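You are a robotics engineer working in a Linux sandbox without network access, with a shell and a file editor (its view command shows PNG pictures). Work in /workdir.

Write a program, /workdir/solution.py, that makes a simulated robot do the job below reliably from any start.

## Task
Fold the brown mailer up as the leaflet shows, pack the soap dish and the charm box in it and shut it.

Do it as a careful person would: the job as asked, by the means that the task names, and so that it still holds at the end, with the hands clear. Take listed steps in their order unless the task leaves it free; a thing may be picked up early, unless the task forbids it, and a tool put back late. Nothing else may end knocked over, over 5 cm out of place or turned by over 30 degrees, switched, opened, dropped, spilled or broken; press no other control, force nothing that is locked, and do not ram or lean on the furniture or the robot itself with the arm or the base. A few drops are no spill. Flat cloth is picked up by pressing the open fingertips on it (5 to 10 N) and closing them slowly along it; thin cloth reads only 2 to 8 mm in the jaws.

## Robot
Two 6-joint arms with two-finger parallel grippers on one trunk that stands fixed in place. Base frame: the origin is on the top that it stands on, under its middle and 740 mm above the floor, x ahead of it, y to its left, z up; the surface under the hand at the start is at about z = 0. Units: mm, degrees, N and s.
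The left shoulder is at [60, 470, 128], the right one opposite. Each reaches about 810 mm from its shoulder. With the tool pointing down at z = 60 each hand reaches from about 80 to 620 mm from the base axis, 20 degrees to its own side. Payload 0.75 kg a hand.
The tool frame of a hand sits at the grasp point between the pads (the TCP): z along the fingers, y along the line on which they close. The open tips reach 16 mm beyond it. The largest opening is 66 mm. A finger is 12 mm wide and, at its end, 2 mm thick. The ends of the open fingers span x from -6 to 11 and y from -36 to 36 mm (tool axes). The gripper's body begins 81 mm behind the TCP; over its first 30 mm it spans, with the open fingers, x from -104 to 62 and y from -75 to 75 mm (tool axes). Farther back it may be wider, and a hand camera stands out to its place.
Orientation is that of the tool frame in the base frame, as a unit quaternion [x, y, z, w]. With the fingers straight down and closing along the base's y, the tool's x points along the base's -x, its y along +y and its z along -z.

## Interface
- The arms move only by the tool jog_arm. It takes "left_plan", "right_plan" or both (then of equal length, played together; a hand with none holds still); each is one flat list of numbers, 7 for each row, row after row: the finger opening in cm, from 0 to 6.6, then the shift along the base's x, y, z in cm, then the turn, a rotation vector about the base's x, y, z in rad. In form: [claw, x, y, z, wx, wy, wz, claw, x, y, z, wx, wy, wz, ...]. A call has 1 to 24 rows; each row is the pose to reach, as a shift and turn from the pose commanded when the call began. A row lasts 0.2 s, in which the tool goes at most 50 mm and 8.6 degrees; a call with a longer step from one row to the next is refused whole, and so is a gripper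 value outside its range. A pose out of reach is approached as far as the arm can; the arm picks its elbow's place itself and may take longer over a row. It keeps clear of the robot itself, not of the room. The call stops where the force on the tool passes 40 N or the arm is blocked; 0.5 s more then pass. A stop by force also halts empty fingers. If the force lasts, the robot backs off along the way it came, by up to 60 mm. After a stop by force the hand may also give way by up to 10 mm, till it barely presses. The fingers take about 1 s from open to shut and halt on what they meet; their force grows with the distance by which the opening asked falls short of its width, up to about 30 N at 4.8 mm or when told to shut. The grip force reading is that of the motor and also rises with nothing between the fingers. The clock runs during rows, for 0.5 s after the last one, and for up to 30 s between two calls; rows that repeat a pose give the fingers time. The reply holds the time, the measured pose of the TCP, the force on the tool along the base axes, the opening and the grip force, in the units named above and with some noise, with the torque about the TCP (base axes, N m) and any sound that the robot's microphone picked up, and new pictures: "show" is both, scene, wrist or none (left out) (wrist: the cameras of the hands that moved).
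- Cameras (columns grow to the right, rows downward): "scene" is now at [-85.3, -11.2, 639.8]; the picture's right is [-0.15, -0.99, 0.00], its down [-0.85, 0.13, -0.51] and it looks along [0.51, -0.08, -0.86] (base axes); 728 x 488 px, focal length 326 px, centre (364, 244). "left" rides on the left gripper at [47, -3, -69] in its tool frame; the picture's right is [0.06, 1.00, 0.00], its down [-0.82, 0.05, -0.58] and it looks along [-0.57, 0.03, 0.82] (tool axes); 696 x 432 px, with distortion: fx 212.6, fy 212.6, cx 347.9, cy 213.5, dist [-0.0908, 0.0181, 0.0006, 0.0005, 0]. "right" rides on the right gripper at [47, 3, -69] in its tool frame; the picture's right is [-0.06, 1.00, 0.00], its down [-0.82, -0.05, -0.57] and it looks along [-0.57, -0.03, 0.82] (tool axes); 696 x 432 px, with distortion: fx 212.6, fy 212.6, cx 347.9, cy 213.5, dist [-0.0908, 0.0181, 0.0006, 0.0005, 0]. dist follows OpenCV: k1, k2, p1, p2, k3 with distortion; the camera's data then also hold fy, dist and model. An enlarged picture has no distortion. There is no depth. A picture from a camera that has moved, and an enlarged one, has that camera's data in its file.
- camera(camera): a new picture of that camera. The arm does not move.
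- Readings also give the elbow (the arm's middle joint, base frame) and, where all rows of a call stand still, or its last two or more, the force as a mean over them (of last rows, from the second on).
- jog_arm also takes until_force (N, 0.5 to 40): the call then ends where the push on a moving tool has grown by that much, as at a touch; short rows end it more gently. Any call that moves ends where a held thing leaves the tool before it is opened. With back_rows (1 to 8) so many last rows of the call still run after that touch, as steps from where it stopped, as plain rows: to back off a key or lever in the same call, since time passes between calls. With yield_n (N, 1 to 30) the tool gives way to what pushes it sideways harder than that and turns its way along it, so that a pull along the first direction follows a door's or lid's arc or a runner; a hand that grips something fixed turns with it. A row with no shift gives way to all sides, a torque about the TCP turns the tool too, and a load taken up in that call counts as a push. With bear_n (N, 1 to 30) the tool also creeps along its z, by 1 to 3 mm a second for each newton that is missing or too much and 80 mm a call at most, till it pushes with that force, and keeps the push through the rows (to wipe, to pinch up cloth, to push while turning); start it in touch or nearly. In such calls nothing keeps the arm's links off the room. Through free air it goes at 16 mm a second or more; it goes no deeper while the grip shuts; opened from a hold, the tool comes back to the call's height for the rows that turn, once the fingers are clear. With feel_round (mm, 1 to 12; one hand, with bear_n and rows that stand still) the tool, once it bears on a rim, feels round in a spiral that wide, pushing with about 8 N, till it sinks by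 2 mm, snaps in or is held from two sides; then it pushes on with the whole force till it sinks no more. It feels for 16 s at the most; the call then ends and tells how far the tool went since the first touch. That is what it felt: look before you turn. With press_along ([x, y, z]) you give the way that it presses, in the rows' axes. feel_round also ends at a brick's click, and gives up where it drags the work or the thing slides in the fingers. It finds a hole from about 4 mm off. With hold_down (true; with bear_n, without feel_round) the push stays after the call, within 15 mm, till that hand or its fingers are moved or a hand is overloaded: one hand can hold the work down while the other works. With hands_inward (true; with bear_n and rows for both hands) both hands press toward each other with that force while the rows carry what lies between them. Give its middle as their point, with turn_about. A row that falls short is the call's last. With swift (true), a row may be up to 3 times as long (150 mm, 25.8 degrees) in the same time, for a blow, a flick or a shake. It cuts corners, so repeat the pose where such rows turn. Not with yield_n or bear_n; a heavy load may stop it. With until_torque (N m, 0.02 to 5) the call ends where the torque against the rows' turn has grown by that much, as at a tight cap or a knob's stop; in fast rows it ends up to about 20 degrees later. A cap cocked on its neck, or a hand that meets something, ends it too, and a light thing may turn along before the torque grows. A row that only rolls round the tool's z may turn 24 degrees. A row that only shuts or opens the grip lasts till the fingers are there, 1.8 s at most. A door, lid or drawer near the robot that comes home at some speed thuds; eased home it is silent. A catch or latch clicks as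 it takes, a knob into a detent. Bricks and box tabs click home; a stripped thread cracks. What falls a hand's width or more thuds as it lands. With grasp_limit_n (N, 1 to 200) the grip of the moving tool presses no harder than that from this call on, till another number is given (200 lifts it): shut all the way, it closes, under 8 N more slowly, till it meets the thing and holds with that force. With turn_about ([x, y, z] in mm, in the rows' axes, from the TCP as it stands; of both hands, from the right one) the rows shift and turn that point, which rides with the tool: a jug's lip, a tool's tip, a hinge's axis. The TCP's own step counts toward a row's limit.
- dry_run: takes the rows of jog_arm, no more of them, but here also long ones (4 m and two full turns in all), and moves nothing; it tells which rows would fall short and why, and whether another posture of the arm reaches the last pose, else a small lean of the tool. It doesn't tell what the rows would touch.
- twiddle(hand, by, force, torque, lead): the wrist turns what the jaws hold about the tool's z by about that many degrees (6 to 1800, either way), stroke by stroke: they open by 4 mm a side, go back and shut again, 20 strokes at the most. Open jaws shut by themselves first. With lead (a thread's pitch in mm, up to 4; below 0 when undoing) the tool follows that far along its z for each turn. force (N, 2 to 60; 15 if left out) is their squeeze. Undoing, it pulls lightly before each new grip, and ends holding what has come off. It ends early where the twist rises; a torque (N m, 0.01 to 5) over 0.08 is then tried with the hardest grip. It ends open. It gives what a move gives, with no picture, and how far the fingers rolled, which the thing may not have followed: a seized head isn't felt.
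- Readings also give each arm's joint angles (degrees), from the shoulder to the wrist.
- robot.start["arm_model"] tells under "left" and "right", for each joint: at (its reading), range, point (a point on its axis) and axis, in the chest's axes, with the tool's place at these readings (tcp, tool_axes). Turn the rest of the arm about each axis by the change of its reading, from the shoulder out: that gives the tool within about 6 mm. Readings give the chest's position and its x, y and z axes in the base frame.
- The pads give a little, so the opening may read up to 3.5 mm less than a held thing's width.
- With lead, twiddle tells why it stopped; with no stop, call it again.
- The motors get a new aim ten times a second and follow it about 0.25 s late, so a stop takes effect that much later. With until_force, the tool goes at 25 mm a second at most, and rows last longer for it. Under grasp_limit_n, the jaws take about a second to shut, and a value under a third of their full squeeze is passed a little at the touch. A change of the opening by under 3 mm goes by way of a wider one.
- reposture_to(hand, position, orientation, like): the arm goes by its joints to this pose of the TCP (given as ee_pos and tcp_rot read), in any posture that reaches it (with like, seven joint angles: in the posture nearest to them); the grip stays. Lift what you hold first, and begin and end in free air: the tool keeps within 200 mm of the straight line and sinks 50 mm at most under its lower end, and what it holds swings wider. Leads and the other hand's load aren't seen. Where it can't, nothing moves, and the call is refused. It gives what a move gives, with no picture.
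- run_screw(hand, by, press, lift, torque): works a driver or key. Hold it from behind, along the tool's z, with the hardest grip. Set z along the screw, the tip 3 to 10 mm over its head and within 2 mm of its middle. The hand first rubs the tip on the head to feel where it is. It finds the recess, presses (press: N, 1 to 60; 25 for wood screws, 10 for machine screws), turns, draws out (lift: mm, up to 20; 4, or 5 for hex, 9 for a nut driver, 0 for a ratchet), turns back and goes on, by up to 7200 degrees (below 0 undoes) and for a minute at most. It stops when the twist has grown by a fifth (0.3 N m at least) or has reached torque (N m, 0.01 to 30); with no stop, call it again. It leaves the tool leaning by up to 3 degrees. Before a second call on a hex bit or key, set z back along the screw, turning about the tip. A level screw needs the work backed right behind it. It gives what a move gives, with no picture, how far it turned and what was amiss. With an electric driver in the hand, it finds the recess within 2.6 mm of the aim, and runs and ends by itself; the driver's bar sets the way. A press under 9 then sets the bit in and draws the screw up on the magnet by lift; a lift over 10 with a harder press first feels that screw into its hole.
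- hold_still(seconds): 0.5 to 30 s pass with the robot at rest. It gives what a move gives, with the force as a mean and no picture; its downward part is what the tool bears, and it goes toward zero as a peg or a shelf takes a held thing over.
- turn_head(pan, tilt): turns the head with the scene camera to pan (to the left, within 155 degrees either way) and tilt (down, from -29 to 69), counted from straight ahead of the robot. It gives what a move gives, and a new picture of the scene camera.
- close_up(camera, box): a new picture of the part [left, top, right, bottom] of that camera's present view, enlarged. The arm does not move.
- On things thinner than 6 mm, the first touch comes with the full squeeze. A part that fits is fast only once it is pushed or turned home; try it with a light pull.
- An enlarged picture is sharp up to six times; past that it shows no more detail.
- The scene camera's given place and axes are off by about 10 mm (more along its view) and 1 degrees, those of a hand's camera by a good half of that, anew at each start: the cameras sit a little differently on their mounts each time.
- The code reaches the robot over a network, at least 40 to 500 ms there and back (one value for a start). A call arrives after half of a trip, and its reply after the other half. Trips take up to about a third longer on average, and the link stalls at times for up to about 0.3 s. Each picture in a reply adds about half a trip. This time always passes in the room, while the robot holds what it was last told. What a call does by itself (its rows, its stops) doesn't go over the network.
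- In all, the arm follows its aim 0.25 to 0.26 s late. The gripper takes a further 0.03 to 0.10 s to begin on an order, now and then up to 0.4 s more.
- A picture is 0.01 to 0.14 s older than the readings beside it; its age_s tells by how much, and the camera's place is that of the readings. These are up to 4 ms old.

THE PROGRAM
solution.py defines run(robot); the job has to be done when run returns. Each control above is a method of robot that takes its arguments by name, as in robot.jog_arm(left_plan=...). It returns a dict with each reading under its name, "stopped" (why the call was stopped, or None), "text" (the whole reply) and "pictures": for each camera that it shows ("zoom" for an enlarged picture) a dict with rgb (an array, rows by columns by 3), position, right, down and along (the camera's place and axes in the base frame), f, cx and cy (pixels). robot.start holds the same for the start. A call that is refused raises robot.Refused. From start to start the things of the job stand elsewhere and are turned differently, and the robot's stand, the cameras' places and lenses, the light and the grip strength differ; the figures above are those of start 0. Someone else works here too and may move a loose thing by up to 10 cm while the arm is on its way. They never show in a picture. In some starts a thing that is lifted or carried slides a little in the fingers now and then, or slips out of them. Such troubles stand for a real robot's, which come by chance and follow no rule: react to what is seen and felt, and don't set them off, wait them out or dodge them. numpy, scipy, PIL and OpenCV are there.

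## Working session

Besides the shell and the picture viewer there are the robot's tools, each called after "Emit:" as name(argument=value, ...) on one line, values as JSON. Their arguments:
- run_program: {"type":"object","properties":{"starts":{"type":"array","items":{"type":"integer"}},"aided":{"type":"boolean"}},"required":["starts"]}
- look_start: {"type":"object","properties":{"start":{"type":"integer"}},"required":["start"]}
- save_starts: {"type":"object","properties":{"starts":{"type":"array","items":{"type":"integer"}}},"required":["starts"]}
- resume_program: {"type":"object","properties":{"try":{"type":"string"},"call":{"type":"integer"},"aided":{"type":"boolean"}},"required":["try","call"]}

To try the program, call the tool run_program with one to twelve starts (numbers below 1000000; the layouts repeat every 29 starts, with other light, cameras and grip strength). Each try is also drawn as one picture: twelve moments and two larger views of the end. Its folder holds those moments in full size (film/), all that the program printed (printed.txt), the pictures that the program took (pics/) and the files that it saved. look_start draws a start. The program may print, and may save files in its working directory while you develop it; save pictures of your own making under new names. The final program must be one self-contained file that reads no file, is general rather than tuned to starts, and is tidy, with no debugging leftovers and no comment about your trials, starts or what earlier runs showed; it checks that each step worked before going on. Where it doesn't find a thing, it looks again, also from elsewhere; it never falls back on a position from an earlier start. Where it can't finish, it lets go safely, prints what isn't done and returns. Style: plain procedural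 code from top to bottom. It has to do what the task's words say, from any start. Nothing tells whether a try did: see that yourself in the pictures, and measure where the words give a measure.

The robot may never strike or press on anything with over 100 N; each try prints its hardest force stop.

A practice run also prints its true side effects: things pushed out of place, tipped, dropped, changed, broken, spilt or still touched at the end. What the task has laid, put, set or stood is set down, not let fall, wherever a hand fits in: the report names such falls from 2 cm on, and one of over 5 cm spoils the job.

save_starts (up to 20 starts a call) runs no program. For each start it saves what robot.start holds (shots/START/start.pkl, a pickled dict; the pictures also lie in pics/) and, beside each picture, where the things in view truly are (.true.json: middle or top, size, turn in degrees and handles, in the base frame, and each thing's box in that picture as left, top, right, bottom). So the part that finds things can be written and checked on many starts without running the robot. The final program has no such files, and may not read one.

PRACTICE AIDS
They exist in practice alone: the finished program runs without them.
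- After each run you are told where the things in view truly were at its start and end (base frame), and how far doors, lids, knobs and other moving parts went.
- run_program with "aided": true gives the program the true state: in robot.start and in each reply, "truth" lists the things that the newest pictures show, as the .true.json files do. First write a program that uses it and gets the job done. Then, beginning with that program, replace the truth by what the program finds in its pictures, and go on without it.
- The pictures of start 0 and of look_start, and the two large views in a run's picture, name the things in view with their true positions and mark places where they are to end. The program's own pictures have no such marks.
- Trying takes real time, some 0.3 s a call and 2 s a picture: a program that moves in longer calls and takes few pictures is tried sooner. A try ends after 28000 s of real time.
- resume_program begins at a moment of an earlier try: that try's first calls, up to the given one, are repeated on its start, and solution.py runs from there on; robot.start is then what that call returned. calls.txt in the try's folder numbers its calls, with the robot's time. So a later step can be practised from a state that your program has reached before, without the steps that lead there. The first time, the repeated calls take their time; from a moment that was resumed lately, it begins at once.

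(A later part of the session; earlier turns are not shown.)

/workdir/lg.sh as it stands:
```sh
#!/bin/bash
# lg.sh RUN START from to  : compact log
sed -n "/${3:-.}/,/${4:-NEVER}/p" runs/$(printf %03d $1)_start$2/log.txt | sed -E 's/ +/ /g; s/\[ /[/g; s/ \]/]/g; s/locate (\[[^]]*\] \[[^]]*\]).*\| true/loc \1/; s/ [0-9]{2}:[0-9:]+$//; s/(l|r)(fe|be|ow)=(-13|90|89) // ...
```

Emit:
run_program(starts=[29,35,58,64,39,6], aided=true)

```text
start 29: the program ran to its end; ended at 933 s after 549 calls; force stops 0; side effects: none; picture: runs/099_start29/film.png
truly, at the start (base frame, mm): brown mailer middle [99.0, -143.0, 2.0], turned -97.0 degrees; soap dish middle [309.0, -415.0, 9.0], turned 176.0 degrees; brown mailer inside top [103.0, -143.0, 3.0], turned -97.0 degrees; charm box middle [183.0, 131.0, 9.0], turned -167.0 degrees; brown mailer left lid wing middle [281.0, -65.0, 2.0], turned to 0.0 degrees (shut 90.0, open 0.0); brown mailer left back ear middle [196.0, -44.0, 2.0], turned to 0.0 degrees (shut 90.0, open 0.0); brown mailer lid middle [268.0, -163.0, 2.0], turned to -0.0 degrees (shut 90.0, open 0.0); brown mailer left wall top middle [117.0, 7.0, 2.0], turned to 0.0 degrees (shut 90.0, open 0.0); brown mailer tuck flap middle [348.0, -173.0, 2.0], turned to -0.0 degrees (shut 90.0, open 0.0); brown mailer left inner wall middle [121.0, 39.0, 2.0], turned to 0.0 degrees (shut 90.0, open 0.0); brown mailer left outer wall middle [113.0, -26.0, 2.0], turned to -0.0 degrees (shut 90.0, open 0.0); brown mailer back wall middle [184.0, -153.0, 2.0], turned to -0.0 degrees (shut 90.0, open 0.0); leaflet middle [504.0, -132.0, 133.0], turned -94.0 degrees; brown mailer right lid wing middle [257.0, -261.0, 2.0], turned to 0.0 degrees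 (shut 90.0, open 0.0); brown mailer left front ear middle [28.0, -23.0, 2.0], turned to -0.0 degrees (shut 90.0, open 0.0); brown mailer right back ear middle [170.0, -262.0, 2.0], turned to 0.0 degrees (shut 90.0, open 0.0)
truly, at the end (base frame, mm): brown mailer middle [154.0, -1.0, 2.0], turned 90.0 degrees; brown mailer left wall top middle [154.0, -86.0, 61.0], turned to 85.7 degrees (shut 90.0, open 0.0); brown mailer right wall top middle [153.0, 85.0, 61.0], turned to 86.0 degrees (shut 90.0, open 0.0); brown mailer left outer wall middle [154.0, -89.0, 31.0], turned to 89.5 degrees (shut 90.0, open 0.0); brown mailer left inner wall middle [154.0, -82.0, 32.0], turned to 93.6 degrees (shut 90.0, open 0.0); brown mailer right outer wall middle [153.0, 88.0, 31.0], turned to 89.5 degrees (shut 90.0, open 0.0); brown mailer left lid wing middle [154.0, -76.0, 37.0], turned to 93.5 degrees (shut 90.0, open 0.0); brown mailer right inner wall middle [153.0, 81.0, 32.0], turned to 93.3 degrees (shut 90.0, open 0.0); brown mailer right lid wing middle [153.0, 74.0, 37.0], turned to 96.4 degrees (shut 90.0, open 0.0); brown mailer lid middle [154.0, -1.0, 58.0], turned to 91.1 degrees (shut 90.0, open 0.0); brown mailer front wall middle [211.0, 0.0, 31.0], turned to 89.1 degrees (shut 90.0, open 0.0); brown mailer back wall middle [98.0, -1.0, 31.0], turned to 91.3 degrees (shut 90.0, open 0.0); leaflet middle [504.0, -132.0, 133.0], turned -94.0 degrees; pen pot middle [560.0, 250.0, 49.0], turned -90.0 degrees; marbled canister middle [565.0, 380.0, 55.0], turned -98.0 degrees; tape dispenser middle [535.0, -470.0, 36.0], turned -102.0 degrees
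truly, parts that move: brown mailer left lid wing turns from 90 (shut) to 0 (open) degrees: 0 at the start, -26.7 to 158.2 on the way, 93.5 at the end; brown mailer left back ear turns from 90 (shut) to 0 (open) degrees: 0 at the start, -25.6 to 141.4 on the way, 89.5 at the end; brown mailer lid turns from 90 (shut) to 0 (open) degrees: -0 at the start, -5.2 to 91.1 on the way, 91.1 at the end; brown mailer left wall top turns from 90 (shut) to 0 (open) degrees: 0 at the start, 0 to 98.1 on the way, 85.7 at the end; brown mailer tuck flap turns from 90 (shut) to 0 (open) degrees: -0 at the start, -0.7 to 124.1 on the way, 88.5 at the end; brown mailer left inner wall turns from 90 (shut) to 0 (open) degrees: 0 at the start, 0 to 109.2 on the way, 93.6 at the end; brown mailer left outer wall turns from 90 (shut) to 0 (open) degrees: -0 at the start, -0 to 90.4 on the way, 89.5 at the end; brown mailer back wall turns from 90 (shut) to 0 (open) degrees: -0 at the start, -0.1 to 148.8 on the way, 91.3 at the end
The mailer is folded, packed and shut.

start 35: the program ran to its end; ended at 1057 s after 573 calls; force stops 0; side effects: none; picture: runs/099_start35/film.png
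truly, at the start (base frame, mm): brown mailer middle [167.0, 60.0, 2.0], turned -51.0 degrees; soap dish middle [65.0, -316.0, 9.0], turned 140.0 degrees; brown mailer inside top [170.0, 62.0, 3.0], turned -51.0 degrees; charm box middle [143.0, 325.0, 9.0], turned 36.0 degrees; brown mailer right wall top middle [261.0, -58.0, 2.0], turned to 0.0 degrees (shut 90.0, open 0.0); brown mailer right inner wall middle [281.0, -83.0, 2.0], turned to 0.0 degrees (shut 90.0, open 0.0); brown mailer right outer wall middle [241.0, -32.0, 2.0], turned to -0.0 degrees (shut 90.0, open 0.0); brown mailer right back ear middle [301.0, 27.0, 2.0], turned to 0.0 degrees (shut 90.0, open 0.0); brown mailer right front ear middle [169.0, -79.0, 2.0], turned to -0.0 degrees (shut 90.0, open 0.0); leaflet middle [510.0, 13.0, 133.0], turned -93.0 degrees; brown mailer right lid wing middle [362.0, 90.0, 2.0], turned to 0.0 degrees (shut 90.0, open 0.0); brown mailer back wall middle [234.0, 114.0, 2.0], turned to -0.0 degrees (shut 90.0, open 0.0); brown mailer front wall middle [100.0, 6.0, 2.0], turned to 0.0 degrees (shut 90.0, open 0.0); brown mailer tuck flap middle [362.0, 217.0, 2.0], turned to -0.0 degrees (shut 90.0, open 0.0); brown mailer lid middle [299.0, 167.0, 2.0], turned to -0.0 degrees (shut 90.0, open 0.0); brown mailer left lid wing middle [238.0, 244.0, 2.0], turned to 0.0 degrees (shut 90.0, open 0.0)
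truly, at the end (base frame, mm): brown mailer left wall top middle [187.0, -83.0, 61.0], turned to 85.4 degrees (shut 90.0, open 0.0); brown mailer right wall top middle [177.0, 87.0, 61.0], turned to 86.4 degrees (shut 90.0, open 0.0); brown mailer left outer wall middle [187.0, -87.0, 31.0], turned to 89.5 degrees (shut 90.0, open 0.0); brown mailer left inner wall middle [187.0, -80.0, 32.0], turned to 93.9 degrees (shut 90.0, open 0.0); brown mailer left lid wing middle [186.0, -74.0, 37.0], turned to 93.5 degrees (shut 90.0, open 0.0); brown mailer right outer wall middle [177.0, 90.0, 31.0], turned to 89.5 degrees (shut 90.0, open 0.0); brown mailer right inner wall middle [178.0, 83.0, 32.0], turned to 92.9 degrees (shut 90.0, open 0.0); brown mailer right lid wing middle [178.0, 76.0, 37.0], turned to 96.0 degrees (shut 90.0, open 0.0); brown mailer lid middle [182.0, 2.0, 58.0], turned to 91.1 degrees (shut 90.0, open 0.0); brown mailer front wall middle [239.0, 5.0, 31.0], turned to 89.1 degrees (shut 90.0, open 0.0); brown mailer back wall middle [127.0, -2.0, 31.0], turned to 91.3 degrees (shut 90.0, open 0.0); tape dispenser middle [535.0, -370.0, 36.0], turned -102.0 degrees; leaflet middle [513.0, 15.0, 133.0], turned -93.0 degrees; pen pot middle [560.0, 350.0, 49.0], turned -90.0 degrees; marbled canister middle [565.0, 480.0, 55.0], turned -98.0 degrees
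truly, parts that move: brown mailer right wall top turns from 90 (shut) to 0 (open) degrees: 0 at the start, 0 to 98.1 on the way, 86.4 at the end; brown mailer right inner wall turns from 90 (shut) to 0 (open) degrees: 0 at the start, 0 to 101.1 on the way, 92.9 at the end; brown mailer right outer wall turns from 90 (shut) to 0 (open) degrees: -0 at the start, -0 to 90.4 on the way, 89.5 at the end; brown mailer right back ear turns from 90 (shut) to 0 (open) degrees: 0 at the start, -25.8 to 148.2 on the way, 89.5 at the end; brown mailer right front ear turns from 90 (shut) to 0 (open) degrees: -0 at the start, -27.8 to 153.8 on the way, 89.5 at the end; brown mailer right lid wing turns from 90 (shut) to 0 (open) degrees: 0 at the start, -26.8 to 162.3 on the way, 96 at the end; brown mailer back wall turns from 90 (shut) to 0 (open) degrees: -0 at the start, -0.1 to 147.2 on the way, 91.3 at the end; brown mailer front wall turns from 90 (shut) to 0 (open) degrees: 0 at the start, 0 to 148.3 on the way, 89.1 at the end
The mailer is folded, packed and shut.

start 58: the program ran to its end; ended at 796 s after 479 calls; force stops 2, the hardest at 45 N; side effects: none; picture: runs/099_start58/film.png
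truly, at the start (base frame, mm): brown mailer middle [99.0, -143.0, 2.0], turned -97.0 degrees; soap dish middle [309.0, -415.0, 9.0], turned 176.0 degrees; brown mailer inside top [103.0, -143.0, 3.0], turned -97.0 degrees; charm box middle [183.0, 131.0, 9.0], turned -167.0 degrees; brown mailer left lid wing middle [281.0, -65.0, 2.0], turned to 0.0 degrees (shut 90.0, open 0.0); brown mailer left back ear middle [196.0, -44.0, 2.0], turned to 0.0 degrees (shut 90.0, open 0.0); brown mailer lid middle [268.0, -163.0, 2.0], turned to -0.0 degrees (shut 90.0, open 0.0); brown mailer left wall top middle [117.0, 7.0, 2.0], turned to 0.0 degrees (shut 90.0, open 0.0); brown mailer left inner wall middle [121.0, 39.0, 2.0], turned to 0.0 degrees (shut 90.0, open 0.0); brown mailer left outer wall middle [113.0, -26.0, 2.0], turned to -0.0 degrees (shut 90.0, open 0.0); brown mailer tuck flap middle [348.0, -173.0, 2.0], turned to -0.0 degrees (shut 90.0, open 0.0); brown mailer back wall middle [184.0, -153.0, 2.0], turned to -0.0 degrees (shut 90.0, open 0.0); leaflet middle [504.0, -132.0, 133.0], turned -94.0 degrees; brown mailer left front ear middle [28.0, -23.0, 2.0], turned to -0.0 degrees (shut 90.0, open 0.0); brown mailer right lid wing middle [257.0, -261.0, 2.0], turned to 0.0 degrees (shut 90.0, open 0.0); brown mailer right back ear middle [170.0, -262.0, 2.0], turned to 0.0 degrees (shut 90.0, open 0.0)
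truly, at the end (base frame, mm): brown mailer middle [450.0, -344.0, 72.0], turned 139.0 degrees; soap dish middle [308.0, -417.0, 9.0], turned 178.0 degrees; brown mailer inside top [450.0, -346.0, 68.0], turned 139.0 degrees; charm box middle [245.0, 350.0, 9.0], turned -149.0 degrees; brown mailer left front ear middle [494.0, -412.0, 122.0], turned to 87.2 degrees (shut 90.0, open 0.0); brown mailer front wall middle [429.0, -352.0, 131.0], turned to 90.7 degrees (shut 90.0, open 0.0); brown mailer left outer wall middle [514.0, -430.0, 95.0], turned to 51.3 degrees (shut 90.0, open 0.0); brown mailer left inner wall middle [481.0, -448.0, 98.0], turned to 65.7 degrees (shut 90.0, open 0.0); brown mailer left wall top middle [509.0, -460.0, 102.0], turned to 51.4 degrees (shut 90.0, open 0.0); brown mailer left back ear middle [496.0, -427.0, 61.0], turned to 87.0 degrees (shut 90.0, open 0.0); brown mailer left lid wing middle [448.0, -504.0, 52.0], turned to -1.9 degrees (shut 90.0, open 0.0); brown mailer back wall middle [433.0, -378.0, 22.0], turned to 90.4 degrees (shut 90.0, open 0.0); brown mailer right inner wall middle [370.0, -313.0, 61.0], turned to 94.6 degrees (shut 90.0, open 0.0); tape dispenser middle [535.0, -470.0, 36.0], turned -102.0 degrees; brown mailer right wall top middle [348.0, -331.0, 65.0], turned to 84.7 degrees (shut 90.0, open 0.0); brown mailer right outer wall middle [365.0, -308.0, 60.0], turned to 89.5 degrees (shut 90.0, open 0.0)
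truly, parts that move: brown mailer left lid wing turns from 90 (shut) to 0 (open) degrees: 0 at the start, -27.2 to 48.7 on the way, -1.9 at the end; brown mailer left back ear turns from 90 (shut) to 0 (open) degrees: 0 at the start, -26.7 to 147.3 on the way, 87 at the end; brown mailer lid turns from 90 (shut) to 0 (open) degrees: -0 at the start, -0.5 to 10.1 on the way, -0.5 at the end; brown mailer left wall top turns from 90 (shut) to 0 (open) degrees: 0 at the start, 0 to 98.5 on the way, 51.4 at the end; brown mailer left inner wall turns from 90 (shut) to 0 (open) degrees: 0 at the start, 0 to 112.7 on the way, 65.7 at the end; brown mailer left outer wall turns from 90 (shut) to 0 (open) degrees: -0 at the start, -0 to 90.4 on the way, 51.3 at the end; brown mailer tuck flap turns from 90 (shut) to 0 (open) degrees: -0 at the start, -0.3 to 1.6 on the way, 1.6 at the end; brown mailer back wall turns from 90 (shut) to 0 (open) degrees: -0 at the start, -0.1 to 147.4 on the way, 90.4 at the end
The job is not done: the mailer was lost from sight.

start 64: the program ran to its end; ended at 1014 s after 587 calls; force stops 0; side effects: none; picture: runs/099_start64/film.png
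truly, at the start (base frame, mm): brown mailer middle [167.0, 60.0, 2.0], turned -51.0 degrees; soap dish middle [65.0, -316.0, 9.0], turned 140.0 degrees; brown mailer inside top [170.0, 62.0, 3.0], turned -51.0 degrees; charm box middle [143.0, 325.0, 9.0], turned 36.0 degrees; brown mailer right inner wall middle [281.0, -83.0, 2.0], turned to 0.0 degrees (shut 90.0, open 0.0); leaflet middle [510.0, 13.0, 133.0], turned -93.0 degrees; brown mailer right wall top middle [261.0, -58.0, 2.0], turned to 0.0 degrees (shut 90.0, open 0.0); brown mailer right back ear middle [301.0, 27.0, 2.0], turned to 0.0 degrees (shut 90.0, open 0.0); brown mailer right outer wall middle [241.0, -32.0, 2.0], turned to -0.0 degrees (shut 90.0, open 0.0); brown mailer right lid wing middle [362.0, 90.0, 2.0], turned to 0.0 degrees (shut 90.0, open 0.0); brown mailer right front ear middle [169.0, -79.0, 2.0], turned to -0.0 degrees (shut 90.0, open 0.0); brown mailer tuck flap middle [362.0, 217.0, 2.0], turned to -0.0 degrees (shut 90.0, open 0.0); brown mailer back wall middle [234.0, 114.0, 2.0], turned to -0.0 degrees (shut 90.0, open 0.0); pen pot middle [560.0, 350.0, 49.0], turned -90.0 degrees; brown mailer left lid wing middle [238.0, 244.0, 2.0], turned to 0.0 degrees (shut 90.0, open 0.0); brown mailer lid middle [299.0, 167.0, 2.0], turned to -0.0 degrees (shut 90.0, open 0.0)
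truly, at the end (base frame, mm): brown mailer middle [171.0, 4.0, 2.0], turned 88.0 degrees; brown mailer left wall top middle [168.0, -81.0, 61.0], turned to 85.0 degrees (shut 90.0, open 0.0); brown mailer right wall top middle [173.0, 90.0, 61.0], turned to 84.2 degrees (shut 90.0, open 0.0); brown mailer left outer wall middle [168.0, -84.0, 31.0], turned to 89.5 degrees (shut 90.0, open 0.0); brown mailer right outer wall middle [173.0, 93.0, 31.0], turned to 89.5 degrees (shut 90.0, open 0.0); brown mailer left inner wall middle [168.0, -77.0, 32.0], turned to 94.3 degrees (shut 90.0, open 0.0); brown mailer right inner wall middle [173.0, 86.0, 32.0], turned to 95.1 degrees (shut 90.0, open 0.0); brown mailer left lid wing middle [166.0, -71.0, 37.0], turned to 95.3 degrees (shut 90.0, open 0.0); brown mailer right lid wing middle [170.0, 78.0, 37.0], turned to 97.8 degrees (shut 90.0, open 0.0); brown mailer lid middle [168.0, 4.0, 58.0], turned to 93.2 degrees (shut 90.0, open 0.0); brown mailer front wall middle [227.0, 3.0, 31.0], turned to 90.3 degrees (shut 90.0, open 0.0); brown mailer tuck flap middle [223.0, 3.0, 30.0], turned to 86.1 degrees (shut 90.0, open 0.0); brown mailer back wall middle [114.0, 6.0, 31.0], turned to 89.2 degrees (shut 90.0, open 0.0); leaflet middle [512.0, 15.0, 133.0], turned -93.0 degrees; pen pot middle [560.0, 350.0, 49.0], turned -90.0 degrees; tape dispenser middle [535.0, -370.0, 36.0], turned -102.0 degrees
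truly, parts that move: brown mailer right inner wall turns from 90 (shut) to 0 (open) degrees: 0 at the start, 0 to 111.5 on the way, 95.1 at the end; brown mailer right wall top turns from 90 (shut) to 0 (open) degrees: 0 at the start, 0 to 91.1 on the way, 84.2 at the end; brown mailer right back ear turns from 90 (shut) to 0 (open) degrees: 0 at the start, -21.7 to 137.1 on the way, 89.5 at the end; brown mailer right outer wall turns from 90 (shut) to 0 (open) degrees: -0 at the start, -0 to 90.5 on the way, 89.5 at the end; brown mailer right lid wing turns from 90 (shut) to 0 (open) degrees: 0 at the start, -25.8 to 165.4 on the way, 97.8 at the end; brown mailer right front ear turns from 90 (shut) to 0 (open) degrees: -0 at the start, -27.8 to 155.7 on the way, 89.5 at the end; brown mailer tuck flap turns from 90 (shut) to 0 (open) degrees: -0 at the start, -0 to 115.2 on the way, 86.1 at the end; brown mailer back wall turns from 90 (shut) to 0 (open) degrees: -0 at the start, -0.1 to 145.7 on the way, 89.2 at the end
The mailer is folded, packed and shut.

start 39: the program ran to its end; ended at 835 s after 472 calls; force stops 0; side effects: none; picture: runs/099_start39/film.png
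truly, at the start (base frame, mm): brown mailer middle [189.0, -24.0, 2.0], turned 78.0 degrees; soap dish middle [64.0, 221.0, 9.0], turned -65.0 degrees; brown mailer inside top [185.0, -24.0, 3.0], turned 78.0 degrees; charm box middle [141.0, -287.0, 9.0], turned -162.0 degrees; brown mailer right front ear middle [294.0, 66.0, 2.0], turned to -0.0 degrees (shut 90.0, open 0.0); brown mailer right wall top middle [219.0, 123.0, 2.0], turned to 0.0 degrees (shut 90.0, open 0.0); brown mailer right inner wall middle [226.0, 155.0, 2.0], turned to 0.0 degrees (shut 90.0, open 0.0); brown mailer right outer wall middle [212.0, 91.0, 2.0], turned to -0.0 degrees (shut 90.0, open 0.0); brown mailer front wall middle [273.0, -42.0, 2.0], turned to 0.0 degrees (shut 90.0, open 0.0); brown mailer left front ear middle [250.0, -149.0, 2.0], turned to -0.0 degrees (shut 90.0, open 0.0); brown mailer right back ear middle [128.0, 100.0, 2.0], turned to 0.0 degrees (shut 90.0, open 0.0); brown mailer left wall top middle [159.0, -172.0, 2.0], turned to 0.0 degrees (shut 90.0, open 0.0); brown mailer left inner wall middle [152.0, -204.0, 2.0], turned to 0.0 degrees (shut 90.0, open 0.0); brown mailer left outer wall middle [165.0, -140.0, 2.0], turned to -0.0 degrees (shut 90.0, open 0.0); brown mailer back wall middle [104.0, -7.0, 2.0], turned to -0.0 degrees (shut 90.0, open 0.0); brown mailer left back ear middle [84.0, -115.0, 2.0], turned to 0.0 degrees (shut 90.0, open 0.0)
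truly, at the end (base frame, mm): brown mailer middle [207.0, 1.0, 2.0], turned 91.0 degrees; brown mailer left wall top middle [209.0, -85.0, 61.0], turned to 85.7 degrees (shut 90.0, open 0.0); brown mailer right wall top middle [206.0, 86.0, 61.0], turned to 85.0 degrees (shut 90.0, open 0.0); brown mailer left outer wall middle [209.0, -88.0, 31.0], turned to 89.5 degrees (shut 90.0, open 0.0); brown mailer left inner wall middle [208.0, -81.0, 32.0], turned to 93.6 degrees (shut 90.0, open 0.0); brown mailer right outer wall middle [206.0, 89.0, 31.0], turned to 89.5 degrees (shut 90.0, open 0.0); brown mailer left lid wing middle [208.0, -75.0, 37.0], turned to 93.9 degrees (shut 90.0, open 0.0); brown mailer right inner wall middle [206.0, 82.0, 32.0], turned to 94.3 degrees (shut 90.0, open 0.0); brown mailer right lid wing middle [206.0, 78.0, 37.0], turned to 90.1 degrees (shut 90.0, open 0.0); brown mailer lid middle [207.0, 1.0, 58.0], turned to 91.1 degrees (shut 90.0, open 0.0); brown mailer front wall middle [264.0, 2.0, 31.0], turned to 89.1 degrees (shut 90.0, open 0.0); brown mailer back wall middle [151.0, 0.0, 31.0], turned to 91.3 degrees (shut 90.0, open 0.0)
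truly, parts that move: brown mailer right front ear turns from 90 (shut) to 0 (open) degrees: -0 at the start, -33 to 147.7 on the way, 89.5 at the end; brown mailer right wall top turns from 90 (shut) to 0 (open) degrees: 0 at the start, 0 to 97.6 on the way, 85 at the end; brown mailer right inner wall turns from 90 (shut) to 0 (open) degrees: 0 at the start, -0.1 to 111.2 on the way, 94.3 at the end; brown mailer right outer wall turns from 90 (shut) to 0 (open) degrees: -0 at the start, -0.1 to 90.4 on the way, 89.5 at the end; brown mailer front wall turns from 90 (shut) to 0 (open) degrees: 0 at the start, 0 to 149.8 on the way, 89.1 at the end; brown mailer left front ear turns from 90 (shut) to 0 (open) degrees: -0 at the start, -33 to 149 on the way, 89.5 at the end; brown mailer right back ear turns from 90 (shut) to 0 (open) degrees: 0 at the start, -21.6 to 148.2 on the way, 89.5 at the end; brown mailer left wall top turns from 90 (shut) to 0 (open) degrees: 0 at the start, 0 to 98.1 on the way, 85.7 at the end
The mailer is folded, packed and shut.

start 6: the program ran to its end; ended at 1089 s after 553 calls; force stops 0; side effects: none; picture: runs/099_start6/film.png
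truly, at the start (base frame, mm): brown mailer middle [167.0, 60.0, 2.0], turned -51.0 degrees; soap dish middle [65.0, -316.0, 9.0], turned 140.0 degrees; brown mailer inside top [170.0, 62.0, 3.0], turned -51.0 degrees; charm box middle [143.0, 325.0, 9.0], turned 36.0 degrees; leaflet middle [510.0, 13.0, 133.0], turned -93.0 degrees; brown mailer tuck flap middle [362.0, 217.0, 2.0], turned to -0.0 degrees (shut 90.0, open 0.0); brown mailer right inner wall middle [281.0, -83.0, 2.0], turned to 0.0 degrees (shut 90.0, open 0.0); brown mailer lid middle [299.0, 167.0, 2.0], turned to -0.0 degrees (shut 90.0, open 0.0); brown mailer right back ear middle [301.0, 27.0, 2.0], turned to 0.0 degrees (shut 90.0, open 0.0); brown mailer right wall top middle [261.0, -58.0, 2.0], turned to 0.0 degrees (shut 90.0, open 0.0); brown mailer right outer wall middle [241.0, -32.0, 2.0], turned to -0.0 degrees (shut 90.0, open 0.0); brown mailer left lid wing middle [238.0, 244.0, 2.0], turned to 0.0 degrees (shut 90.0, open 0.0); brown mailer right lid wing middle [362.0, 90.0, 2.0], turned to 0.0 degrees (shut 90.0, open 0.0); brown mailer back wall middle [234.0, 114.0, 2.0], turned to -0.0 degrees (shut 90.0, open 0.0); brown mailer right front ear middle [169.0, -79.0, 2.0], turned to -0.0 degrees (shut 90.0, open 0.0); brown mailer left back ear middle [164.0, 199.0, 2.0], turned to 0.0 degrees (shut 90.0, open 0.0)
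truly, at the end (base frame, mm): brown mailer middle [179.0, 6.0, 2.0], turned 88.0 degrees; brown mailer left wall top middle [177.0, -79.0, 61.0], turned to 85.3 degrees (shut 90.0, open 0.0); brown mailer right wall top middle [182.0, 91.0, 61.0], turned to 86.2 degrees (shut 90.0, open 0.0); brown mailer left outer wall middle [177.0, -83.0, 31.0], turned to 89.5 degrees (shut 90.0, open 0.0); brown mailer left inner wall middle [177.0, -75.0, 32.0], turned to 94.0 degrees (shut 90.0, open 0.0); brown mailer right outer wall middle [182.0, 94.0, 31.0], turned to 89.5 degrees (shut 90.0, open 0.0); brown mailer left lid wing middle [177.0, -70.0, 37.0], turned to 93.6 degrees (shut 90.0, open 0.0); brown mailer right inner wall middle [182.0, 87.0, 32.0], turned to 93.1 degrees (shut 90.0, open 0.0); brown mailer right lid wing middle [181.0, 79.0, 37.0], turned to 99.7 degrees (shut 90.0, open 0.0); brown mailer lid middle [179.0, 6.0, 58.0], turned to 91.1 degrees (shut 90.0, open 0.0); brown mailer front wall middle [236.0, 4.0, 31.0], turned to 89.0 degrees (shut 90.0, open 0.0); brown mailer tuck flap middle [233.0, 4.0, 30.0], turned to 88.4 degrees (shut 90.0, open 0.0); brown mailer back wall middle [124.0, 8.0, 31.0], turned to 91.3 degrees (shut 90.0, open 0.0); leaflet middle [512.0, 14.0, 133.0], turned -93.0 degrees; pen pot middle [560.0, 350.0, 49.0], turned -90.0 degrees; tape dispenser middle [535.0, -370.0, 36.0], turned -102.0 degrees
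truly, parts that move: brown mailer tuck flap turns from 90 (shut) to 0 (open) degrees: -0 at the start, -0.1 to 116.1 on the way, 88.4 at the end; brown mailer right inner wall turns from 90 (shut) to 0 (open) degrees: 0 at the start, 0 to 109.9 on the way, 93.1 at the end; brown mailer lid turns from 90 (shut) to 0 (open) degrees: -0 at the start, -1.8 to 91.2 on the way, 91.1 at the end; brown mailer right back ear turns from 90 (shut) to 0 (open) degrees: 0 at the start, -26.1 to 153.2 on the way, 89.5 at the end; brown mailer right wall top turns from 90 (shut) to 0 (open) degrees: 0 at the start, 0 to 98 on the way, 86.2 at the end; brown mailer right outer wall turns from 90 (shut) to 0 (open) degrees: -0 at the start, -0 to 90.4 on the way, 89.5 at the end; brown mailer left lid wing turns from 90 (shut) to 0 (open) degrees: 0 at the start, 0 to 158.2 on the way, 93.6 at the end; brown mailer right lid wing turns from 90 (shut) to 0 (open) degrees: 0 at the start, -27.7 to 168.8 on the way, 99.7 at the end
The mailer is folded, packed and shut.
```

```bash
cd /workdir; for s in 29 35 58 64 39 6; do echo == $s; grep -E "HITCH|\| (stop|left|right)|loosened" runs/099_start$s/log.txt | sed -E 's/ +/ /g' | cut -c1-170; done; W=200 ./lg.sh 99 58 "MARK.*fold a side wall" | head -70
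```

```text
== 29
 128 loosened l[-42.5 14.5 7.5] F[-3 5 20]w0 r[ 52.3 -127.5 33.4] F[2 0 1]w50 Z=2 fw=7 [(177, -1, 2, 91.0, 0)]
 | left hand out of reach, approached as far as the arm can: row 7 (row 7: the arm would meet the robot's body; short by 9.0 mm and 1.0 degrees)
HITCH raise_back_wall a flap could not be gripped
 | stopped in row 3 (left hand): the held thing left the tool; the commanded pose is now the measured one
== 35
 154 loosened l[ 51. -130.4 32.3] F[1 1 0]w50 r[-43.2 14.7 7.4] F[ 0 5 22]w0 Z=2 [(185, 2, 2, 89.0, 0)]
 161 loosened l[ 51.4 -124.2 34.8] F[2 1 0]w50 r[-43.3 15.2 7.4] F[ 0 5 22]w0 Z=2 fw=2 [(185, 2, 2, 89.0, 0)]
 169 loosened l[ 48.8 -127.1 32.4] F[2 1 0]w50 r[-43.5 15.2 7.6] F[-2 5 23]w0 Z=2 fw=9 [(185, 2, 2, 89.0, 0)]
 | stopped in row 2 (left hand): the held thing left the tool; the commanded pose is now the measured one
 | stopped in row 2 (right hand): the held thing left the tool; the commanded pose is now the measured one
== 58
 | left hand out of reach, approached as far as the arm can: row 7 (row 7: the arm would meet the robot's body; short by 4.0 mm and 0.0 degrees)
 | stopped in row 7 (left hand): the force on the tool passed its limit at 45 N (the readings are from after the stop); the commanded pose is now the measured one
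HITCH raise_front_wall a hand was stopped
 | left hand out of reach, approached as far as the arm can: row 7 (row 7: the arm would meet the robot's body; short by 6.0 mm and 1.0 degrees)
 145 loosened l[-43.1 15.4 7. ] F[ 3 5 37]w0 r[ 49.5 -132.6 32.8] F[1 1 0]w50 Z=2 fw=7 [(175, 1, 2, 91.0, 0)]
 | stopped in row 6 (left hand): the force on the tool passed its limit at 40 N (the readings are from after the stop); the commanded pose is now the measured one
HITCH raise_front_wall a hand was stopped
 | stopped in row 2 (left hand): the held thing left the tool; the commanded pose is now the measured one
HITCH fold_side_wall the tabs did not click home
 | right hand out of reach, approached as far as the arm can: row 4 (row 4: joint 5 at its end (1 is at the shoulder); short by 24.0 mm and 0.0 degrees) | the right forea
 | right hand out of reach, approached as far as the arm can: row 1 (row 1: joint 5 at its end (1 is at the shoulder); short by 7.0 mm and 0.0 degrees)
== 64
 110 loosened l[ 51.1 -129. 33.9] F[1 1 0]w50 r[-42.3 15.4 6.4] F[ 0 6 23]w0 Z=2 fw=7 [(180, 1, 2, 90.0, 0)]
 | stopped in row 2 (left hand): the held thing left the tool; the commanded pose is now the measured one
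 | stopped in row 2 (left hand): the held thing left the tool; the commanded pose is now the measured one
HITCH fold_side_wall the tabs did not click home
 | stopped in row 3 (right hand): the held thing left the tool; the commanded pose is now the measured one
== 39
== 6
 147 loosened l[ 51. -127.3 32.5] F[3 1 0]w51 r[-42. 14.9 6.2] F[-4 4 21]w0 Z=2 fw=6 [(179, 0, 2, 88.0, 0)]
 | stopped in row 3 (left hand): the held thing left the tool; the commanded pose is now the measured one
 | stopped in row 2 (left hand): the held thing left the tool; the commanded pose is now the measured one
 | stopped in row 3 (right hand): the held thing left the tool; the commanded pose is now the measured one
 | stopped in row 3 (left hand): the held thing left the tool; the commanded pose is now the measured one
 | stopped in row 2 (right hand): the held thing left the tool; the commanded pose is now the measured one
MARK 394 fold a side wall t 659.1
 401 grip l[36.8 -57.7 34.8] F[1 0 3]w2 Z=115 bw=86 fw=84 lbe=86 lfe=86 riw=94 rwt=85 [(165, -4, 2, 91.0, 0)]
 402 tipped l[37.9 -48.2 58.2] F[-2 -1 1]w2 Z=115 bw=86 fw=86 lfe=86 riw=94 rwt=85 [(164, -4, 16, 91.0, 11)]
 407 under l[38.1 -48.1 58.7] F[-1 -1 0]w2 r[202.3 -10. 6.2] F[1 1 0]w60 bw=86 fw=86 lbe=86 lfe=86 riw=94 rwt=85 [(164, -4, 16, 91.0, 11)]
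 410 set down l[35.7 -57.1 88.7] F[0 -1 0]w30 r[195.7 -10.7 6.5] F[1 1 1]w60 Z=119 fw=88 lbe=86 lfe=86 liw=2 low=3 lwt=2 riw=94 rwt=85 [(165, -1, 6, 91.0, 3)]
 413 scooped l[25.8 -16.7 2.7] F[-5 -2 19]w0 r[173.6 -10.5 28.8] F[3 1 0]w30 bw=86 fw=88 lbe=86 lfe=86 liw=9 low=17 lwt=10 riw=94 rwt=85 [(164, 2, 2, 91.0, 0)]
 414 grip l[25.6 -16.4 2.7] F[-8 -1 17]w0 r[166.1 -9.8 33.6] F[-14 -2 1]w3 bw=86 fw=88 lbe=86 lfe=86 liw=17 low=14 lwt=13 riw=94 rwt=85 [(163, 1, 2, 91.0, 0)]
 415 up l[25.5 -16.1 4.] F[-3 -1 20]w0 r[93.1 -11.1 94.] F[4 2 -6]w2 bw=86 fw=88 liw=5 low=83 lwt=2 riw=94 rwt=85 [(163, 0, 3, 91.0, 1)]
 417 free l[26.1 -16.2 2.8] F[-3 -1 22]w0 r[150.1 -17.7 138.4] F[1 1 -2]w40 bw=86 fw=88 lbe=86 lfe=86 liw=6 riw=94 rwt=85 [(163, 1, 2, 91.0, 0)]
MARK 417 side up t 706.0
 419 front l[26.2 -16.1 2.8] F[-4 -2 20]w0 r[68.8 -62.2 48.5] F[-2 -5 0]w0 bw=86 fw=91 lbe=86 lfe=86 liw=6 low=44 riw=94 rwt=85 [(163, 1, 2, 91.0, 0)]
 421 back l[26.3 -16.1 2.8] F[-3 -1 22]w0 r[53.6 46.4 204.1] F[3 1 0]w0 Z=115 bw=91 fw=91 lbe=87 lfe=87 l=6 riw=94 rwt=85 [(163, 1, 2, 91.0, 0)]
 426 rolled l[26.6 -16.1 2.8] F[-4 -1 21]w0 r[46.1 -13.7 62.2] F[1 0 1]w49 bw=91 fw=91 liw=17 lwt=76 riw=94 rwt=85 [(163, 1, 2, 91.0, 0)]
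 429 deep r[59.8 -6.4 20.8] F[2 1 1]w31 Z=115 bw=91 fw=91 liw=54 lwt=98 rwt=85 [(159, -3, 2, 90.0, 0)]
MARK 429 deep t 734.6
 433 squeezed r[89.2 -7.2 25.2] F[3 1 1]w13 Z=115 bw=91 fw=91 liw=107 lwt=69 rwt=85 [(158, 0, 2, 90.0, 0)]
 434 ('seated', 0) r[87.7 -7.5 15.7] F[-2 0 4]w12 Z=115 bw=91 fw=91 liw=108 lwt=69 rwt=85 [(158, 2, 2, 90.0, 0)]
 438 squeezed r[89.2 -6.6 25.5] F[3 1 0]w12 Z=116 bw=91 fw=91 liw=109 lwt=69 rwt=85 [(158, 0, 2, 91.0, 0)]
 439 ('seated', 0) r[88.6 -7.2 15.4] F[-1 0 4]w12 Z=115 bw=91 fw=91 liw=109 lwt=69 rwt=85 [(158, 1, 2, 91.0, 0)]
 443 squeezed r[87.8 -6.9 24.7] F[2 0 0]w12 Z=116 bw=91 fw=91 liw=109 lwt=69 rwt=85 [(159, 1, 2, 91.0, 0)]
 444 ('seated', 0) r[87.7 -7. 13.7] F[-2 0 3]w12 Z=115 bw=91 fw=91 liw=110 lwt=69 rwt=85 [(160, 2, 2, 91.0, 0)]
 448 squeezed r[89.4 -6.9 22.1] F[2 2 -1]w12 Z=116 bw=91 fw=91 liw=109 lwt=70 rwt=85 [(160, 0, 2, 91.0, 0)]
 449 ('seated', 0) r[87.7 -7.6 15.6] F[-1 -1 4]w13 Z=115 bw=91 fw=91 liw=108 lwt=70 rwt=85 [(161, 1, 2, 91.0, 0)]
 453 squeezed r[88. -6.4 24.8] F[2 0 0]w12 Z=115 bw=91 fw=91 liw=109 lwt=69 rwt=85 [(161, 1, 2, 91.0, 0)]
 454 ('seated', 0) r[88.1 -6.9 13.6] F[1 -1 1]w13 Z=115 bw=91 fw=91 liw=109 lwt=69 rwt=85 [(161, 1, 2, 91.0, 0)]
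 458 squeezed r[89.1 -5.3 23.5] F[1 0 1]w13 Z=116 bw=91 fw=91 liw=108 lwt=69 rwt=85 [(162, 0, 2, 91.0, 0)]
 459 ('seated', 0) r[88.6 -6.2 12.2] F[-1 0 3]w12 Z=115 bw=91 fw=91 liw=109 lwt=69 rwt=85 [(162, 1, 2, 91.0, 0)]
HITCH fold_side_wall the tabs did not click home
 loc [276.2 -134.1 111.1] [106.3 -130.8 20.7] [35 99 2] front=89 back=83 outer-1=131 | Z=250 bw=91 fw=91 liw=112 lwt=68 riw=95 rwt=85 [(209, -143, 146, 87.0, 23)]
 loc [399.2 -214.3 110.3] [123. -80.1 -0.8] [59 69 9] front=85 back=84 outer-1=93 | Z=296 bw=91 fw=91 liw=112 lwt=68 l=7 riw=95 rwt=85 tf=2 [(366, -246, 196, 108.0, 22)]
 WARN right ['limit'] [3. 36. 40. 21. 125. -7.] at [195.4 -23.9 217.5]
 WARN right ['limit', 'jump'] [1. 50. 11. 25. 139. -2.] at [225. -45. 230.]
 | right hand out of reach, approached as far as the arm can: row 4 (row 4: joint 5 at its end (1 is at the shoulder); short by 24.0 mm and 0.0 degrees) | the right forearm leant on something, up to 8
 loc [528.3 -316.3 132.3] [129.1 -102.1 22.] [64 74 12] front=90 back=83 outer-1=134 | Z=324 bw=91 fw=91 liw=112 llwg=-2 lwt=68 l=4 riw=95 rwt=85 [(471, -306, 224, 100.0, 19)]
 475 trouble r[33.1 79.4 218.6] F[-2 -1 -2]w10 Z=324 bw=91 fw=91 liw=112 llwg=-2 lwt=68 l=4 riw=95 rwt=85 [(471, -306, 225, 100.0, 19)]
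 WARN right ['limit'] [2. 38. 33. 22. 129. -5.] at [35.2 79. 229.5]
 WARN right ['limit'] [2. 47. 11. 27. 141. 3.] at [43.2 77.9 262.5]
 WARN right ['limit'] [1. 46. 11. 27. 142. 3.] at [45.9 77.6 273.6]
 | right hand out of reach, approached as far as the arm can: row 1 (row 1: joint 5 at its end (1 is at the shoulder); short by 7.0 mm and 0.0 degrees)
 478 end r[32.8 80.5 221.4] F[-2 2 -2]w22 bw=90 fw=91 lbe=87 liw=66 llwg=-2 low=51 lwt=51 riw=95 rwt=85 [(450, -344, 72, 139.0, 82)]
```

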